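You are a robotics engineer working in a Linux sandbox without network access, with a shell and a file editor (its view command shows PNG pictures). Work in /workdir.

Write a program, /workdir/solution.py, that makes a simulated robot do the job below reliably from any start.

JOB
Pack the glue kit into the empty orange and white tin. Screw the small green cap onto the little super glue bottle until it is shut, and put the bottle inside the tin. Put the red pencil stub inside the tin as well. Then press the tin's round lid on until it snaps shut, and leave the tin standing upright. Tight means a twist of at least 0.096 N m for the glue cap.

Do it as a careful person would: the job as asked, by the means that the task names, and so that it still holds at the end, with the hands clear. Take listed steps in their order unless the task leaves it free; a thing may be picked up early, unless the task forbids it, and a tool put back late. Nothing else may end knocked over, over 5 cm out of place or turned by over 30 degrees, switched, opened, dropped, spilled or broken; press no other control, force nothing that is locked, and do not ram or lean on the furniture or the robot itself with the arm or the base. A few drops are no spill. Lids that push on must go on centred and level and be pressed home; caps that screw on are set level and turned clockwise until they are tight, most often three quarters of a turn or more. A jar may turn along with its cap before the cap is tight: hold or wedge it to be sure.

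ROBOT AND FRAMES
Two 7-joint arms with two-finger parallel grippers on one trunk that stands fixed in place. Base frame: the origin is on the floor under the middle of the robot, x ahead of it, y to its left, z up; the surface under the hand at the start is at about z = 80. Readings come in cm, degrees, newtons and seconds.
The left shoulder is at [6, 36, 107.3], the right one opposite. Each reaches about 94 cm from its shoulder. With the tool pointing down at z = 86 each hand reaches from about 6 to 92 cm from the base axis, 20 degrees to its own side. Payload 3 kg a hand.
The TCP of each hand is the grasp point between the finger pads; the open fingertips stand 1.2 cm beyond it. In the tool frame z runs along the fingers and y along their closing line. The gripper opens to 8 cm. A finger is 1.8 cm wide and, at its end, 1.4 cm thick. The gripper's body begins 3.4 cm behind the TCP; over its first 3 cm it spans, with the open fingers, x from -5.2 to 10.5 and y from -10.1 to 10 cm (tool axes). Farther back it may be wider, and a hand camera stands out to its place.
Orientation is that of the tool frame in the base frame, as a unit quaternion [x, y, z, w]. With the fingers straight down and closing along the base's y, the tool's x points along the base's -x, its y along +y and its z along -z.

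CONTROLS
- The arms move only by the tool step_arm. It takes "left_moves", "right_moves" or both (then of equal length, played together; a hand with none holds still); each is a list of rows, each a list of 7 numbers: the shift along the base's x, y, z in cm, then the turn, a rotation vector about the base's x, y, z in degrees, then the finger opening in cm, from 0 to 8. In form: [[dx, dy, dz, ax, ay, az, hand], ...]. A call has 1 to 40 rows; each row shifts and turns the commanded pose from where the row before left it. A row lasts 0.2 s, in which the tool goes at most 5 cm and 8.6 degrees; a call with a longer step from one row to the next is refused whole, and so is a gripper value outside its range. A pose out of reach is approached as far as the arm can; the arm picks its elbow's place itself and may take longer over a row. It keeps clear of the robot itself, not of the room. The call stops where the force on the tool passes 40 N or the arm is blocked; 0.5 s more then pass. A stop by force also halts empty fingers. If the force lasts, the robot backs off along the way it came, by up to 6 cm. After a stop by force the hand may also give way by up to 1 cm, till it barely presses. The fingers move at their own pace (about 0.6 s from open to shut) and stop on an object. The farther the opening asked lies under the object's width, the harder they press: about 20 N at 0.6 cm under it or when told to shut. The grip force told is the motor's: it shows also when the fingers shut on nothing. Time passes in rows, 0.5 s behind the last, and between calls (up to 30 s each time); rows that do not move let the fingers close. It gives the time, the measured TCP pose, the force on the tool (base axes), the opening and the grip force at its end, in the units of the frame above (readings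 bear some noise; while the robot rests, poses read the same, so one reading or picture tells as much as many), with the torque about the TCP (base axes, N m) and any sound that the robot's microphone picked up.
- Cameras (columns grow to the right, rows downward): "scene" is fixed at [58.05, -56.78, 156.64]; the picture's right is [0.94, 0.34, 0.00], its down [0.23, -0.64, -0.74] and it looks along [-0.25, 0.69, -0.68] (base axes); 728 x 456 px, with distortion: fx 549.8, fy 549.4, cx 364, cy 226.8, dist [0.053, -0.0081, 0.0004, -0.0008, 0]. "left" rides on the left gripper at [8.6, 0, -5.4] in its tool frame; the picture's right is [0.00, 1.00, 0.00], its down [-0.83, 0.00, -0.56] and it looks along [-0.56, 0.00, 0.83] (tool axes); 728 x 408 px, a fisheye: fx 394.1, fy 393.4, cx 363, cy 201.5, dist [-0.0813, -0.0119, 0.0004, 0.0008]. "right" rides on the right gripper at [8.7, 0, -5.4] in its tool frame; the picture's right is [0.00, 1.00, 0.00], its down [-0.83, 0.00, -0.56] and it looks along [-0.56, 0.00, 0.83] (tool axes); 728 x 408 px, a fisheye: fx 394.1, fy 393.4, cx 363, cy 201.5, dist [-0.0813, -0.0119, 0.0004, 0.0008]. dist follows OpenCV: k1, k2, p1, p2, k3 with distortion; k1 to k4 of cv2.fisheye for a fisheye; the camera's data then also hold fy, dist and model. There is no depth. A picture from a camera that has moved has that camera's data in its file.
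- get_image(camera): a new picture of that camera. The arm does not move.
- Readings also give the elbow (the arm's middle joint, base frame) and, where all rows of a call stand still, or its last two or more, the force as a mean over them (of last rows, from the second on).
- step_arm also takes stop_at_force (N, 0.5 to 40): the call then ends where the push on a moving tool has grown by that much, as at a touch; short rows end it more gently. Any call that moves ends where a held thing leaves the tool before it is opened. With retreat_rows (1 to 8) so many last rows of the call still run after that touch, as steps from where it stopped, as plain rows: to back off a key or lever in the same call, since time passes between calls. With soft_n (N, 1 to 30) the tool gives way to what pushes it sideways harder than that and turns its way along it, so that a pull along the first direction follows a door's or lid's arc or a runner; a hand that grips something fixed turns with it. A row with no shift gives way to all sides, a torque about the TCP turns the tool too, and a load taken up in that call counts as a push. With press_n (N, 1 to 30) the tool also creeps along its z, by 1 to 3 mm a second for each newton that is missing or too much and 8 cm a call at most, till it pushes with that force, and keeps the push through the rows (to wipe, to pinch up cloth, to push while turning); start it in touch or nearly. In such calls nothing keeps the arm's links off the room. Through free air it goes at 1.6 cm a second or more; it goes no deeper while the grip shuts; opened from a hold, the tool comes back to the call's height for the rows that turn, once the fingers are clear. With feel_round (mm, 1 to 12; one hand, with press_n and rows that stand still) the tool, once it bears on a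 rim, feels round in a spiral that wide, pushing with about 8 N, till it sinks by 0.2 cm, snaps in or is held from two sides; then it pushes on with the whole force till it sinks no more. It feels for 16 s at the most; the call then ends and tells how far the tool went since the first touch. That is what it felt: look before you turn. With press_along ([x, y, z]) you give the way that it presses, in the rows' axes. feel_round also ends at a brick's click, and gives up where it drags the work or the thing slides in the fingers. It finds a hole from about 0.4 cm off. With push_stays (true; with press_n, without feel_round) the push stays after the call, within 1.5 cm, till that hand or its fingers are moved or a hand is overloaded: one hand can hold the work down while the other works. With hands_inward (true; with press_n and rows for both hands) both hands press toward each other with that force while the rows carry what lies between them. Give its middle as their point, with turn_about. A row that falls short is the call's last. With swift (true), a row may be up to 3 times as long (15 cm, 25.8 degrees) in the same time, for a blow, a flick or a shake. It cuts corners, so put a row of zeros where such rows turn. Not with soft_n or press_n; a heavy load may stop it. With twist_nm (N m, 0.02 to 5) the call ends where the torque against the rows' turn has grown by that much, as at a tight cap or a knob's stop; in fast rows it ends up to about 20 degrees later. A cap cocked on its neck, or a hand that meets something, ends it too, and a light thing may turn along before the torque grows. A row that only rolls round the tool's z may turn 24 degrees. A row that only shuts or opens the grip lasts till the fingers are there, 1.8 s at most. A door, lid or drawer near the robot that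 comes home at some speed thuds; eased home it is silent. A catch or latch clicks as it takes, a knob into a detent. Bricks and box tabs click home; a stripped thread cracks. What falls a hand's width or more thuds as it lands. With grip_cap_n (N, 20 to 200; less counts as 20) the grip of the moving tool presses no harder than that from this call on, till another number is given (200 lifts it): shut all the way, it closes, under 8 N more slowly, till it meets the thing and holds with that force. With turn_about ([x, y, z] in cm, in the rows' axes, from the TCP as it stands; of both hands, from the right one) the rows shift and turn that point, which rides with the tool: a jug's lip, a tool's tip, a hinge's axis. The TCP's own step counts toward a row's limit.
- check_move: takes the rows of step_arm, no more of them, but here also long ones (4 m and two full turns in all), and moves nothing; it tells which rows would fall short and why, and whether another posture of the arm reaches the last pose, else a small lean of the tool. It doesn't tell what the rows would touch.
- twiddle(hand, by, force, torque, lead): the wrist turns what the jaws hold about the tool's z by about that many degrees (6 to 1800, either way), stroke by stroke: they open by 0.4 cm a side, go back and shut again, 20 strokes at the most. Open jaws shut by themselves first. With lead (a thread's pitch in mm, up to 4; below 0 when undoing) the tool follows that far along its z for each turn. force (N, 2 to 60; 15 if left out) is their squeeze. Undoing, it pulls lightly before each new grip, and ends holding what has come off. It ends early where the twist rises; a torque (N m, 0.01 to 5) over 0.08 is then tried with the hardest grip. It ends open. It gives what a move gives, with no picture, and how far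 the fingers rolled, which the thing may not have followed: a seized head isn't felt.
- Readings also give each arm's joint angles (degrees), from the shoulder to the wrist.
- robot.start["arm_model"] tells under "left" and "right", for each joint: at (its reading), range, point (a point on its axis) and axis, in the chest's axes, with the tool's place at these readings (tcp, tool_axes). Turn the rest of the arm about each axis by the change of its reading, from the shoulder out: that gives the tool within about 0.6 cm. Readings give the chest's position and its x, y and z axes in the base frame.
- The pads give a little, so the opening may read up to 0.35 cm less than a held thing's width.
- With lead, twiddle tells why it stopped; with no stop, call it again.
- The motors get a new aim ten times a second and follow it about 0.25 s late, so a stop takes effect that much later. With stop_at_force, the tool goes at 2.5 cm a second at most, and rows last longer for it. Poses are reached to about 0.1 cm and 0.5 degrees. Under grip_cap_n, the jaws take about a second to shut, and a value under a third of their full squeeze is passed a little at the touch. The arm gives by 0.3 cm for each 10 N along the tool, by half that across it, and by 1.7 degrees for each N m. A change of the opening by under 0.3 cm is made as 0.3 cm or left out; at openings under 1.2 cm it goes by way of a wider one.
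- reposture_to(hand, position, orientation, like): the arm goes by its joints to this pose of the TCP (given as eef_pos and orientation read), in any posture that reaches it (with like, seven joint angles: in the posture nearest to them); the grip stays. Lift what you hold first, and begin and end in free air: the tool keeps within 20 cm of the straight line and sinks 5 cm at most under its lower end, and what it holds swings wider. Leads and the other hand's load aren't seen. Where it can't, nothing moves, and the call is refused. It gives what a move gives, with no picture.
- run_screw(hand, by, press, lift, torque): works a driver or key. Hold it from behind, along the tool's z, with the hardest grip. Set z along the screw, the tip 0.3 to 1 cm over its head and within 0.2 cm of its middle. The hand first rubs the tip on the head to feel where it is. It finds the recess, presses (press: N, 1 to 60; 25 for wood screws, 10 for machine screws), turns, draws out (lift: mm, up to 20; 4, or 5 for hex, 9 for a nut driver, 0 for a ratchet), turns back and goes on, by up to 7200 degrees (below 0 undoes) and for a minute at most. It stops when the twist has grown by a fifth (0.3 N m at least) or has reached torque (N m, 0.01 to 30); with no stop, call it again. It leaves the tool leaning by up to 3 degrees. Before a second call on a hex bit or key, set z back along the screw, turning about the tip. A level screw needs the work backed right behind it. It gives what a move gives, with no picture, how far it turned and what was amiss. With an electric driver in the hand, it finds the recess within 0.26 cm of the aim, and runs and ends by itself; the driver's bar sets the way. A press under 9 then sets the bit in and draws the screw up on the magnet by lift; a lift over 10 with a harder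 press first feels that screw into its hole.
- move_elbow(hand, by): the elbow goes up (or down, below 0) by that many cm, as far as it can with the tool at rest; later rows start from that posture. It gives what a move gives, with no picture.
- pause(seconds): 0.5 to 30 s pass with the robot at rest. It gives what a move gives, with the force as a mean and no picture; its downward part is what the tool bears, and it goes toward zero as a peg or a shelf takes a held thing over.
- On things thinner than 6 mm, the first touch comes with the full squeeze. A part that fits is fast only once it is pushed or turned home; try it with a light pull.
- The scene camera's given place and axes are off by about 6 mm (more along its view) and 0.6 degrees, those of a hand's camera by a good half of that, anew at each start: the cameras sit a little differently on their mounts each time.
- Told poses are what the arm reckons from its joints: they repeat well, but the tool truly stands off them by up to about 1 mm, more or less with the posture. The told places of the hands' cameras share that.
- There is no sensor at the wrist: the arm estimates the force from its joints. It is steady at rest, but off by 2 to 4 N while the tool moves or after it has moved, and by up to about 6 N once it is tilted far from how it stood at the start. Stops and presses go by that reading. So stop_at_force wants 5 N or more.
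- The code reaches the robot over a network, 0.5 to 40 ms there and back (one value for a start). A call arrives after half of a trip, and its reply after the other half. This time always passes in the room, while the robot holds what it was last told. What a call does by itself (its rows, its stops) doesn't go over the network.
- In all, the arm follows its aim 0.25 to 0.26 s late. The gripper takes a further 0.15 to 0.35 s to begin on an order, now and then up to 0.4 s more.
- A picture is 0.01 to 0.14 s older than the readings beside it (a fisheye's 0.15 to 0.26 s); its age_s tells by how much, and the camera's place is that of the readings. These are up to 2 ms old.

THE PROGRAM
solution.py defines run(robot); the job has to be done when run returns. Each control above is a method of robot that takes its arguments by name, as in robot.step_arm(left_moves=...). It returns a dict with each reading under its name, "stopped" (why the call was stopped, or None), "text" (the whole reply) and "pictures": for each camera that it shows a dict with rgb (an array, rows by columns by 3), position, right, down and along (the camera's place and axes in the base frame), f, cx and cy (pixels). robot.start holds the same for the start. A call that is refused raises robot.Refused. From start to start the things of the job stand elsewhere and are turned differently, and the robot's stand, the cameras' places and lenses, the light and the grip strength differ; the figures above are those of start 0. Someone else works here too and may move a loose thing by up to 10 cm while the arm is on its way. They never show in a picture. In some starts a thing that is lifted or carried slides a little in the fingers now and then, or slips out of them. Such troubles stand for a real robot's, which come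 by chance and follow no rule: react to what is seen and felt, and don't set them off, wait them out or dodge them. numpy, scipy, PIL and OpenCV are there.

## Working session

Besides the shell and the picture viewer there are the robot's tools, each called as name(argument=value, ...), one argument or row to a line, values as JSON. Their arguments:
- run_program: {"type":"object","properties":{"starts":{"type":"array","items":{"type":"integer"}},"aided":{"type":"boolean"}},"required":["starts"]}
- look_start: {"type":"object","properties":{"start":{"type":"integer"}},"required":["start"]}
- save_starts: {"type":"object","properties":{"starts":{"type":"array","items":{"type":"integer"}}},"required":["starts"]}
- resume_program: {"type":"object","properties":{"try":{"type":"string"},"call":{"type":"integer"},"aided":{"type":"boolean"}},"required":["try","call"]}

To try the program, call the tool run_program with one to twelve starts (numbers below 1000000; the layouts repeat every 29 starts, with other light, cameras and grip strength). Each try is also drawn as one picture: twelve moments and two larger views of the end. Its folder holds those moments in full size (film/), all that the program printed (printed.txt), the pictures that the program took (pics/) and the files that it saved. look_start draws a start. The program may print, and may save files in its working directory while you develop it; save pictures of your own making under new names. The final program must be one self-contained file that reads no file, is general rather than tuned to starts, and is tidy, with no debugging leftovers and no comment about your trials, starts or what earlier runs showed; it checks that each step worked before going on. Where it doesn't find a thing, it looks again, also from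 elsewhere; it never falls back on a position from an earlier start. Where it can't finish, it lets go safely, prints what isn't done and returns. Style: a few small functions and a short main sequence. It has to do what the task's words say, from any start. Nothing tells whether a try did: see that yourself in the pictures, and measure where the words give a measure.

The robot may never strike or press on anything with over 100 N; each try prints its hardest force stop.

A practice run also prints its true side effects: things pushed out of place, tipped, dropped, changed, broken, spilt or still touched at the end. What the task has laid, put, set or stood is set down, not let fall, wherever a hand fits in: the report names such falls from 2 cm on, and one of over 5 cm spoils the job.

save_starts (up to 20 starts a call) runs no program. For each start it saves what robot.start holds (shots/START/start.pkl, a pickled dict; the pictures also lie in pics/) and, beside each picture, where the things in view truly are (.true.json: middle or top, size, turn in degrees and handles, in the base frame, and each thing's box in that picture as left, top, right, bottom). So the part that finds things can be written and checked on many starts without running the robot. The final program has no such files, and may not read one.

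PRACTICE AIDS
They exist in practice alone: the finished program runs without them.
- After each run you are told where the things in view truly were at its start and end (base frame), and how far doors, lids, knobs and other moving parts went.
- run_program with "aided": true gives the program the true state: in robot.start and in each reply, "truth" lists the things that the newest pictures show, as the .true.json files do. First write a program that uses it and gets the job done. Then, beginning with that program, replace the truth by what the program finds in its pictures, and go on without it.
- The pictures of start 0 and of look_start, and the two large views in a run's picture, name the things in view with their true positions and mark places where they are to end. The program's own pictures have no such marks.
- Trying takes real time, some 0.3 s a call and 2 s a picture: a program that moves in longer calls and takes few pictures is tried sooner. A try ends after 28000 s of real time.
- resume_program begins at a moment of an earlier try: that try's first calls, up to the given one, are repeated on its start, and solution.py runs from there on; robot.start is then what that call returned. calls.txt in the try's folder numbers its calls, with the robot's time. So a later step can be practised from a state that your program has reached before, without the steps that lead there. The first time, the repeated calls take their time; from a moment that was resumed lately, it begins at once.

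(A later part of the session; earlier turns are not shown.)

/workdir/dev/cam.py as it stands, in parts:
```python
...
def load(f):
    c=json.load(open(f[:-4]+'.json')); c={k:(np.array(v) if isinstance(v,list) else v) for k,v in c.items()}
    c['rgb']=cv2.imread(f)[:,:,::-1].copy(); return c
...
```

run_program(
  starts=[203,204,205,206,207,208,209,210,211,212,214,215],
  aided=false,
)

```text
start 203: the program ran to its end; ended at 435 s after 310 calls; force stops 0; side effects: none; picture: runs/074_start203/film.png
truly, at the start (base frame, cm): super glue bottle middle [59.0, 43.9, 83.9], turned 48.0 degrees; wood varnish tin middle [38.9, -1.5, 85.8], turned 120.0 degrees; pencil stub middle [48.5, 16.2, 80.4], turned -35.0 degrees; sanding block middle [62.5, -7.0, 81.5], turned -82.0 degrees; lid middle [48.0, -18.0, 80.2], turned -90.0 degrees; glue cap middle [52.0, 30.0, 81.4], turned -90.0 degrees; bar clamp screw handle middle [76.4, 2.1, 81.3], turned to 0.0 degrees (shut -432.0, open 4032.0); torn glue card middle [65.6, -24.7, 80.0], turned -15.0 degrees; bar clamp pad middle [80.6, -8.6, 81.3], slid to 0.0 (shut -0.3, open 2.8); bar clamp clutch lever middle [83.1, -2.9, 81.3], turned to -0.0 degrees (shut 0.0, open 14.0)
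truly, at the end (base frame, cm): super glue bottle middle [40.6, 11.2, 84.3], turned 61.0 degrees; wood varnish tin middle [39.9, 11.8, 85.8], turned 121.0 degrees; maple test piece middle [64.0, -53.5, 80.9], turned -86.0 degrees; lid middle [39.9, 11.8, 91.9], turned -91.0 degrees
truly, parts that move: bar clamp screw handle turns from -432 (shut) to 4032 (open) degrees: 0 at the start, 0 to 0 on the way, 0 at the end; bar clamp pad slides from -3 (shut) to 28 (open) mm: 0 at the start, 0 to 0 on the way, 0 at the end; bar clamp clutch lever turns from 0 (shut) to 14 (open) degrees: -0 at the start, -0 to -0 on the way, -0 at the end; bar clamp jaw slides from 30 (shut) to 325 (open) mm: 122.5 at the start, 122.5 to 122.5 on the way, 122.5 at the end; caliper slider slides from 0 (shut) to 150 (open) mm: 0 at the start, 0 to 0 on the way, 0 at the end; caliper power button slides from 0 (shut) to 1 (open) mm: -0 at the start, -0 to -0 on the way, -0 at the end; caliper zero button slides from 0 (shut) to 1 (open) mm: -0 at the start, -0 to -0 on the way, -0 at the end

start 204: the program ran to its end; ended at 425 s after 315 calls; force stops 0; side effects: none; picture: runs/074_start204/film.png
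truly, at the start (base frame, cm): super glue bottle middle [40.5, 17.0, 83.9], turned 144.0 degrees; wood varnish tin middle [56.8, 13.0, 85.8], turned 94.0 degrees; pencil stub middle [32.0, -6.7, 80.4], turned 90.0 degrees; sanding block middle [62.5, -12.0, 81.5], turned -82.0 degrees; glue cap middle [52.0, 25.0, 81.4], turned -90.0 degrees; lid middle [48.0, -23.0, 80.2], turned -90.0 degrees; torn glue card middle [65.6, -29.7, 80.0], turned -15.0 degrees; pine spacer block middle [76.5, 40.0, 80.9], turned -10.0 degrees; bar clamp pad middle [80.6, -13.6, 81.3], slid to 0.0 (shut -0.3, open 2.8); bar clamp screw handle middle [76.4, -2.9, 81.3], turned to 0.0 degrees (shut -432.0, open 4032.0); card shim middle [78.5, -27.5, 80.0], turned -78.0 degrees; bar clamp clutch lever middle [83.1, -7.9, 81.3], turned to -0.0 degrees (shut 0.0, open 14.0); bar clamp jaw middle [84.6, -9.1, 81.3], slid to 12.25 (shut 3.0, open 32.5); clamping batten middle [84.5, 40.0, 80.9], turned -84.0 degrees; bar clamp middle [81.9, -5.8, 81.3], turned -69.0 degrees
truly, at the end (base frame, cm): wood varnish tin middle [58.2, 10.4, 85.8], turned 95.0 degrees; maple test piece middle [64.0, -58.5, 80.9], turned -86.0 degrees
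truly, parts that move: bar clamp pad slides from -3 (shut) to 28 (open) mm: 0 at the start, 0 to 0 on the way, 0 at the end; bar clamp screw handle turns from -432 (shut) to 4032 (open) degrees: 0 at the start, 0 to 0 on the way, 0 at the end; bar clamp clutch lever turns from 0 (shut) to 14 (open) degrees: -0 at the start, -0 to -0 on the way, -0 at the end; bar clamp jaw slides from 30 (shut) to 325 (open) mm: 122.5 at the start, 122.5 to 122.5 on the way, 122.5 at the end; caliper slider slides from 0 (shut) to 150 (open) mm: 0 at the start, 0 to 0 on the way, 0 at the end; caliper zero button slides from 0 (shut) to 1 (open) mm: -0 at the start, -0 to -0 on the way, -0 at the end; caliper power button slides from 0 (shut) to 1 (open) mm: -0 at the start, -0 to -0 on the way, -0 at the end

start 205: the program ran to its end; ended at 481 s after 328 calls; force stops 0; side effects: none; picture: runs/074_start205/film.png
truly, at the start (base frame, cm): super glue bottle middle [69.6, 33.4, 83.9], turned -116.0 degrees; wood varnish tin middle [54.0, 8.1, 85.8], turned 0.0 degrees; pencil stub middle [43.4, -1.0, 80.4], turned 168.0 degrees; glue cap middle [57.0, 20.0, 81.4], turned -90.0 degrees
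truly, at the end (base frame, cm): wood varnish tin middle [58.1, 5.4, 85.8], turned 1.0 degrees
truly, parts that move: bar clamp pad slides from -3 (shut) to 28 (open) mm: 0 at the start, 0 to 0 on the way, 0 at the end; bar clamp screw handle turns from -432 (shut) to 4032 (open) degrees: 0 at the start, 0 to 0 on the way, 0 at the end; bar clamp clutch lever turns from 0 (shut) to 14 (open) degrees: -0 at the start, -0 to -0 on the way, -0 at the end; bar clamp jaw slides from 30 (shut) to 325 (open) mm: 122.5 at the start, 122.5 to 122.5 on the way, 122.5 at the end; caliper slider slides from 0 (shut) to 150 (open) mm: 0 at the start, 0 to 0 on the way, 0 at the end; caliper zero button slides from 0 (shut) to 1 (open) mm: -0 at the start, -0 to -0 on the way, -0 at the end; caliper power button slides from 0 (shut) to 1 (open) mm: -0 at the start, -0 to -0 on the way, -0 at the end
Beginning pack_glue again because the tin is not where it was.

start 206: the program ran to its end; ended at 497 s after 330 calls; force stops 0; side effects: none; picture: runs/074_start206/film.png
truly, at the start (base frame, cm): super glue bottle middle [47.6, 16.4, 83.9], turned -133.0 degrees; wood varnish tin middle [74.8, 17.0, 85.8], turned 0.0 degrees; pencil stub middle [51.8, -37.2, 80.4], turned -43.0 degrees; glue cap middle [57.0, 20.0, 81.4], turned -90.0 degrees; sanding block middle [67.5, -17.0, 81.5], turned -82.0 degrees; lid middle [53.0, -28.0, 80.2], turned -90.0 degrees; torn glue card middle [70.6, -34.7, 80.0], turned -15.0 degrees
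truly, at the end (base frame, cm): wood varnish tin middle [67.7, 8.1, 85.8], turned 2.0 degrees
truly, parts that move: bar clamp screw handle turns from -432 (shut) to 4032 (open) degrees: 0 at the start, 0 to 0 on the way, 0 at the end; bar clamp clutch lever turns from 0 (shut) to 14 (open) degrees: -0 at the start, -0 to -0 on the way, -0 at the end; bar clamp jaw slides from 30 (shut) to 325 (open) mm: 122.5 at the start, 122.5 to 122.5 on the way, 122.5 at the end; bar clamp pad slides from -3 (shut) to 28 (open) mm: 0 at the start, 0 to 0 on the way, 0 at the end; caliper slider slides from 0 (shut) to 150 (open) mm: 0 at the start, 0 to 0 on the way, 0 at the end; caliper power button slides from 0 (shut) to 1 (open) mm: -0 at the start, -0 to -0 on the way, -0 at the end; caliper zero button slides from 0 (shut) to 1 (open) mm: -0 at the start, -0 to -0 on the way, -0 at the end
Beginning pack_pencil again because the pencil is not where it was.

start 207: the program ran to its end; ended at 495 s after 348 calls; force stops 1, the hardest at 40 N; side effects: none; picture: runs/074_start207/film.png
truly, at the start (base frame, cm): super glue bottle middle [59.7, 16.4, 83.9], turned 106.0 degrees; wood varnish tin middle [51.9, 0.4, 85.8], turned 174.0 degrees; pencil stub middle [42.2, -37.1, 80.4], turned -126.0 degrees; glue cap middle [52.0, 20.0, 81.4], turned -90.0 degrees; pine spacer block middle [76.5, 35.0, 80.9], turned -10.0 degrees; sanding block middle [62.5, -17.0, 81.5], turned -82.0 degrees; lid middle [48.0, -28.0, 80.2], turned -90.0 degrees
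truly, at the end (base frame, cm): wood varnish tin middle [47.5, 2.0, 85.8], turned 174.0 degrees; maple test piece middle [64.0, -63.5, 80.9], turned -86.0 degrees; torn glue card middle [65.6, -34.7, 80.0], turned -15.0 degrees
truly, parts that move: bar clamp pad slides from -3 (shut) to 28 (open) mm: 0 at the start, 0 to 0 on the way, 0 at the end; bar clamp screw handle turns from -432 (shut) to 4032 (open) degrees: 0 at the start, 0 to 0 on the way, 0 at the end; bar clamp clutch lever turns from 0 (shut) to 14 (open) degrees: -0 at the start, -0 to -0 on the way, -0 at the end; bar clamp jaw slides from 30 (shut) to 325 (open) mm: 122.5 at the start, 122.5 to 122.5 on the way, 122.5 at the end; caliper zero button slides from 0 (shut) to 1 (open) mm: -0 at the start, -0 to -0 on the way, -0 at the end; caliper power button slides from 0 (shut) to 1 (open) mm: -0 at the start, -0 to -0 on the way, -0 at the end; caliper slider slides from 0 (shut) to 150 (open) mm: 0 at the start, 0 to 0 on the way, 0 at the end
Beginning pack_pencil again because the pencil is not where it was.

start 208: the program ran to its end; ended at 419 s after 296 calls; force stops 0; side effects: none; picture: runs/074_start208/film.png
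truly, at the start (base frame, cm): super glue bottle middle [44.2, 16.6, 83.9], turned 38.0 degrees; wood varnish tin middle [59.4, 1.4, 85.8], turned -100.0 degrees; pencil stub middle [39.5, -24.6, 80.4], turned 180.0 degrees; glue cap middle [52.0, 25.0, 81.4], turned -90.0 degrees; torn glue card middle [65.6, -29.7, 80.0], turned -15.0 degrees; lid middle [48.0, -23.0, 80.2], turned -90.0 degrees; sanding block middle [62.5, -12.0, 81.5], turned -82.0 degrees; card shim middle [78.5, -27.5, 80.0], turned -78.0 degrees; card shim middle [81.0, -33.5, 80.0], turned -110.0 degrees; pine spacer block middle [76.5, 40.0, 80.9], turned -10.0 degrees; bar clamp pad middle [80.6, -13.6, 81.3], slid to 0.0 (shut -0.3, open 2.8)
truly, at the end (base frame, cm): wood varnish tin middle [59.6, 1.2, 85.8], turned -100.0 degrees; maple test piece middle [64.0, -58.5, 80.9], turned -86.0 degrees
truly, parts that move: bar clamp pad slides from -3 (shut) to 28 (open) mm: 0 at the start, 0 to 0 on the way, 0 at the end; bar clamp screw handle turns from -432 (shut) to 4032 (open) degrees: 0 at the start, 0 to 0 on the way, 0 at the end; bar clamp clutch lever turns from 0 (shut) to 14 (open) degrees: -0 at the start, -0 to -0 on the way, -0 at the end; bar clamp jaw slides from 30 (shut) to 325 (open) mm: 122.5 at the start, 122.5 to 122.5 on the way, 122.5 at the end; caliper slider slides from 0 (shut) to 150 (open) mm: 0 at the start, 0 to 0 on the way, 0 at the end; caliper power button slides from 0 (shut) to 1 (open) mm: -0 at the start, -0 to -0 on the way, -0 at the end; caliper zero button slides from 0 (shut) to 1 (open) mm: -0 at the start, -0 to -0 on the way, -0 at the end

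start 209: the program ran to its end; ended at 400 s after 280 calls; force stops 0; side effects: none; picture: runs/074_start209/film.png
truly, at the start (base frame, cm): super glue bottle middle [49.8, 25.3, 83.9], turned -142.0 degrees; wood varnish tin middle [37.9, 2.4, 85.8], turned 129.0 degrees; pencil stub middle [42.0, -15.0, 80.4], turned -144.0 degrees; sanding block middle [62.5, -17.0, 81.5], turned -82.0 degrees; lid middle [48.0, -28.0, 80.2], turned -90.0 degrees; bar clamp screw handle middle [76.4, -7.9, 81.3], turned to 0.0 degrees (shut -432.0, open 4032.0); torn glue card middle [65.6, -34.7, 80.0], turned -15.0 degrees; glue cap middle [52.0, 20.0, 81.4], turned -90.0 degrees; bar clamp pad middle [80.6, -18.6, 81.3], slid to 0.0 (shut -0.3, open 2.8); bar clamp clutch lever middle [83.1, -12.9, 81.3], turned to -0.0 degrees (shut 0.0, open 14.0); bar clamp jaw middle [84.6, -14.1, 81.3], slid to 12.25 (shut 3.0, open 32.5); card shim middle [78.5, -32.5, 80.0], turned -78.0 degrees
truly, at the end (base frame, cm): super glue bottle middle [38.6, 1.7, 84.3], turned -92.0 degrees; wood varnish tin middle [37.9, 2.4, 85.8], turned 129.0 degrees; maple test piece middle [64.0, -63.5, 80.9], turned -86.0 degrees; torn glue card middle [65.6, -34.7, 80.0], turned -15.0 degrees
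truly, parts that move: bar clamp screw handle turns from -432 (shut) to 4032 (open) degrees: 0 at the start, 0 to 0 on the way, 0 at the end; bar clamp pad slides from -3 (shut) to 28 (open) mm: 0 at the start, 0 to 0 on the way, 0 at the end; bar clamp clutch lever turns from 0 (shut) to 14 (open) degrees: -0 at the start, -0 to -0 on the way, -0 at the end; bar clamp jaw slides from 30 (shut) to 325 (open) mm: 122.5 at the start, 122.5 to 122.5 on the way, 122.5 at the end; caliper slider slides from 0 (shut) to 150 (open) mm: 0 at the start, 0 to 0 on the way, 0 at the end

start 210: the program ran to its end; ended at 468 s after 359 calls; force stops 0; side effects: none; picture: runs/074_start210/film.png
truly, at the start (base frame, cm): super glue bottle middle [59.7, 15.3, 83.9], turned 153.0 degrees; wood varnish tin middle [38.4, -13.7, 85.8], turned 63.0 degrees; pencil stub middle [37.4, -30.7, 80.4], turned 114.0 degrees; lid middle [48.0, -28.0, 80.2], turned -90.0 degrees; torn glue card middle [65.6, -34.7, 80.0], turned -15.0 degrees; sanding block middle [62.5, -17.0, 81.5], turned -82.0 degrees; glue cap middle [52.0, 20.0, 81.4], turned -90.0 degrees; pine spacer block middle [76.5, 35.0, 80.9], turned -10.0 degrees; card shim middle [78.5, -32.5, 80.0], turned -78.0 degrees; clamping batten middle [84.5, 35.0, 80.9], turned -84.0 degrees
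truly, at the end (base frame, cm): wood varnish tin middle [39.9, 0.7, 85.8], turned 63.0 degrees; maple test piece middle [64.0, -63.5, 80.9], turned -86.0 degrees; torn glue card middle [65.6, -34.7, 80.0], turned -15.0 degrees
truly, parts that move: bar clamp pad slides from -3 (shut) to 28 (open) mm: 0 at the start, 0 to 0 on the way, 0 at the end; bar clamp screw handle turns from -432 (shut) to 4032 (open) degrees: 0 at the start, 0 to 0 on the way, 0 at the end; bar clamp clutch lever turns from 0 (shut) to 14 (open) degrees: -0 at the start, -0 to -0 on the way, -0 at the end; bar clamp jaw slides from 30 (shut) to 325 (open) mm: 122.5 at the start, 122.5 to 122.5 on the way, 122.5 at the end; caliper slider slides from 0 (shut) to 150 (open) mm: 0 at the start, 0 to 0 on the way, 0 at the end; caliper power button slides from 0 (shut) to 1 (open) mm: -0 at the start, -0 to -0 on the way, -0 at the end; caliper zero button slides from 0 (shut) to 1 (open) mm: -0 at the start, -0 to -0 on the way, -0 at the end

start 211: the program ran to its end; ended at 491 s after 348 calls; force stops 0; side effects: none; picture: runs/074_start211/film.png
truly, at the start (base frame, cm): super glue bottle middle [49.1, 14.0, 83.9], turned -130.0 degrees; wood varnish tin middle [62.8, 5.5, 85.8], turned 1.0 degrees; pencil stub middle [41.5, -15.8, 80.4], turned 85.0 degrees; sanding block middle [67.5, -12.0, 81.5], turned -82.0 degrees; glue cap middle [57.0, 25.0, 81.4], turned -90.0 degrees; lid middle [53.0, -23.0, 80.2], turned -90.0 degrees
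truly, at the end (base frame, cm): wood varnish tin middle [62.7, 6.7, 85.8], turned 4.0 degrees
truly, parts that move: bar clamp screw handle turns from -432 (shut) to 4032 (open) degrees: 0 at the start, 0 to 0 on the way, 0 at the end; bar clamp pad slides from -3 (shut) to 28 (open) mm: 0 at the start, 0 to 0 on the way, 0 at the end; bar clamp jaw slides from 30 (shut) to 325 (open) mm: 122.5 at the start, 122.5 to 122.5 on the way, 122.5 at the end; bar clamp clutch lever turns from 0 (shut) to 14 (open) degrees: -0 at the start, -0 to -0 on the way, -0 at the end; caliper slider slides from 0 (shut) to 150 (open) mm: 0 at the start, 0 to 0 on the way, 0 at the end; caliper power button slides from 0 (shut) to 1 (open) mm: -0 at the start, -0 to -0 on the way, -0 at the end; caliper zero button slides from 0 (shut) to 1 (open) mm: -0 at the start, -0 to -0 on the way, -0 at the end
Beginning pack_pencil again because the pencil is not where it was.

start 212: the program ran to its end; ended at 406 s after 288 calls; force stops 0; side effects: none; picture: runs/074_start212/film.png
truly, at the start (base frame, cm): super glue bottle middle [62.9, -2.5, 83.9], turned -160.0 degrees; wood varnish tin middle [50.9, 2.3, 85.8], turned 91.0 degrees; pencil stub middle [39.7, -4.1, 80.4], turned 18.0 degrees; torn glue card middle [65.6, -29.7, 80.0], turned -15.0 degrees; sanding block middle [62.5, -12.0, 81.5], turned -82.0 degrees; card shim middle [78.5, -27.5, 80.0], turned -78.0 degrees; bar clamp pad middle [80.6, -13.6, 81.3], slid to 0.0 (shut -0.3, open 2.8); lid middle [48.0, -23.0, 80.2], turned -90.0 degrees; card shim middle [81.0, -33.5, 80.0], turned -110.0 degrees; glue cap middle [52.0, 25.0, 81.4], turned -90.0 degrees; bar clamp middle [81.9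, -5.8, 81.3], turned -69.0 degrees; bar clamp clutch lever middle [83.1, -7.9, 81.3], turned to -0.0 degrees (shut 0.0, open 14.0); bar clamp screw handle middle [76.4, -2.9, 81.3], turned to 0.0 degrees (shut -432.0, open 4032.0); bar clamp jaw middle [84.6, -9.1, 81.3], slid to 12.25 (shut 3.0, open 32.5)
truly, at the end (base frame, cm): wood varnish tin middle [48.6, 9.1, 85.8], turned 93.0 degrees; maple test piece middle [64.0, -58.5, 80.9], turned -86.0 degrees
truly, parts that move: bar clamp pad slides from -3 (shut) to 28 (open) mm: 0 at the start, 0 to 0 on the way, 0 at the end; bar clamp clutch lever turns from 0 (shut) to 14 (open) degrees: -0 at the start, -0 to -0 on the way, -0 at the end; bar clamp screw handle turns from -432 (shut) to 4032 (open) degrees: 0 at the start, 0 to 0 on the way, 0 at the end; bar clamp jaw slides from 30 (shut) to 325 (open) mm: 122.5 at the start, 122.5 to 122.5 on the way, 122.5 at the end; caliper slider slides from 0 (shut) to 150 (open) mm: 0 at the start, 0 to 0 on the way, 0 at the end; caliper power button slides from 0 (shut) to 1 (open) mm: -0 at the start, -0 to -0 on the way, -0 at the end

start 214: the program ran to its end; ended at 426 s after 295 calls; force stops 0; side effects: none; picture: runs/074_start214/film.png
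truly, at the start (base frame, cm): super glue bottle middle [41.4, 26.4, 83.9], turned 9.0 degrees; wood varnish tin middle [53.4, 13.8, 85.8], turned -112.0 degrees; pencil stub middle [38.4, 9.7, 80.4], turned -62.0 degrees; sanding block middle [62.5, -12.0, 81.5], turned -82.0 degrees; lid middle [48.0, -23.0, 80.2], turned -90.0 degrees; glue cap middle [52.0, 25.0, 81.4], turned -90.0 degrees; bar clamp screw handle middle [76.4, -2.9, 81.3], turned to 0.0 degrees (shut -432.0, open 4032.0)
truly, at the end (base frame, cm): wood varnish tin middle [56.9, 10.4, 85.8], turned -115.0 degrees; maple test piece middle [64.0, -58.5, 80.9], turned -86.0 degrees
truly, parts that move: bar clamp screw handle turns from -432 (shut) to 4032 (open) degrees: 0 at the start, 0 to 0 on the way, 0 at the end; bar clamp pad slides from -3 (shut) to 28 (open) mm: 0 at the start, 0 to 0 on the way, 0 at the end; bar clamp jaw slides from 30 (shut) to 325 (open) mm: 122.5 at the start, 122.5 to 122.5 on the way, 122.5 at the end; caliper slider slides from 0 (shut) to 150 (open) mm: 0 at the start, 0 to 0 on the way, 0 at the end; bar clamp clutch lever turns from 0 (shut) to 14 (open) degrees: -0 at the start, -0 to -0 on the way, -0 at the end; caliper zero button slides from 0 (shut) to 1 (open) mm: -0 at the start, -0 to -0 on the way, -0 at the end; caliper power button slides from 0 (shut) to 1 (open) mm: -0 at the start, -0 to -0 on the way, -0 at the end

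start 215: the program ran to its end; ended at 466 s after 327 calls; force stops 0; side effects: none; picture: runs/074_start215/film.png
truly, at the start (base frame, cm): super glue bottle middle [39.8, 7.1, 83.9], turned 53.0 degrees; wood varnish tin middle [48.6, -2.2, 85.8], turned -84.0 degrees; pencil stub middle [41.0, -12.8, 80.4], turned -153.0 degrees; sanding block middle [62.5, -17.0, 81.5], turned -82.0 degrees; glue cap middle [52.0, 20.0, 81.4], turned -90.0 degrees; lid middle [48.0, -28.0, 80.2], turned -90.0 degrees; torn glue card middle [65.6, -34.7, 80.0], turned -15.0 degrees; bar clamp pad middle [80.6, -18.6, 81.3], slid to 0.0 (shut -0.3, open 2.8)
truly, at the end (base frame, cm): wood varnish tin middle [58.1, 0.8, 85.8], turned -87.0 degrees; maple test piece middle [64.0, -63.5, 80.9], turned -86.0 degrees; torn glue card middle [65.6, -34.7, 80.0], turned -15.0 degrees
truly, parts that move: bar clamp pad slides from -3 (shut) to 28 (open) mm: 0 at the start, 0 to 0 on the way, 0 at the end; bar clamp screw handle turns from -432 (shut) to 4032 (open) degrees: 0 at the start, 0 to 0 on the way, 0 at the end; bar clamp clutch lever turns from 0 (shut) to 14 (open) degrees: -0 at the start, -0 to -0 on the way, -0 at the end; bar clamp jaw slides from 30 (shut) to 325 (open) mm: 122.5 at the start, 122.5 to 122.5 on the way, 122.5 at the end; caliper slider slides from 0 (shut) to 150 (open) mm: 0 at the start, 0 to 0 on the way, 0 at the end; caliper zero button slides from 0 (shut) to 1 (open) mm: -0 at the start, -0 to -0 on the way, -0 at the end; caliper power button slides from 0 (shut) to 1 (open) mm: -0 at the start, -0 to -0 on the way, -0 at the end
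Beginning pack_glue again because the tin is not where it was.
```

```bash
cd /workdir && cat > dev/ends.py <<'E'
from PIL import Image, ImageDraw
import glob, json, sys
run=sys.argv[1]
ds=sorted(glob.glob(f'runs/{run}_start*'),key=lambda d:int(d.split('start')[1]))
ims=[]
for d in ds:
    end=Image.open(sorted(glob.glob(d+'/film/11_*.png'))[-1]).convert('RGB')
    end=end.resize((400,250))
    c=[]
    for j in sorted(glob.glob(d+'/pics/*.json')):
        m=json.load(open(j))
        if isinstance(m,dict) and m.get('model')=='fisheye' and m['along'][2]<-0.99 and 102<m['position'][2]<112: c.append(j)
    im=Image.open(c[-1][:-5]+'.png').convert('RGB').crop((364-85,150-125,364+85,150+125)).point(lambda v:int(255*(v/255)**0.65))
    t=Image.new('RGB',(570,250)); t.paste(end,(0,0)); t.paste(im,(400,0))
    ImageDraw.Draw(t).text((5,5),d.split('start')[1],fill=(255,255,0)); ims.append(t)
M=Image.new('RGB',(570*3,250*((len(ims)+2)//3)))
for i,im in enumerate(ims): M.paste(im,((i%3)*570,(i//3)*250))
M.save('/tmp/m.png')
E
python3 dev/ends.py 074; grep -v -E "s (step_arm|pause|get_image)$" runs/074_start207/calls.txt | head
```

```text
172 223.8 s twiddle
212 283.4 s reposture_to
```

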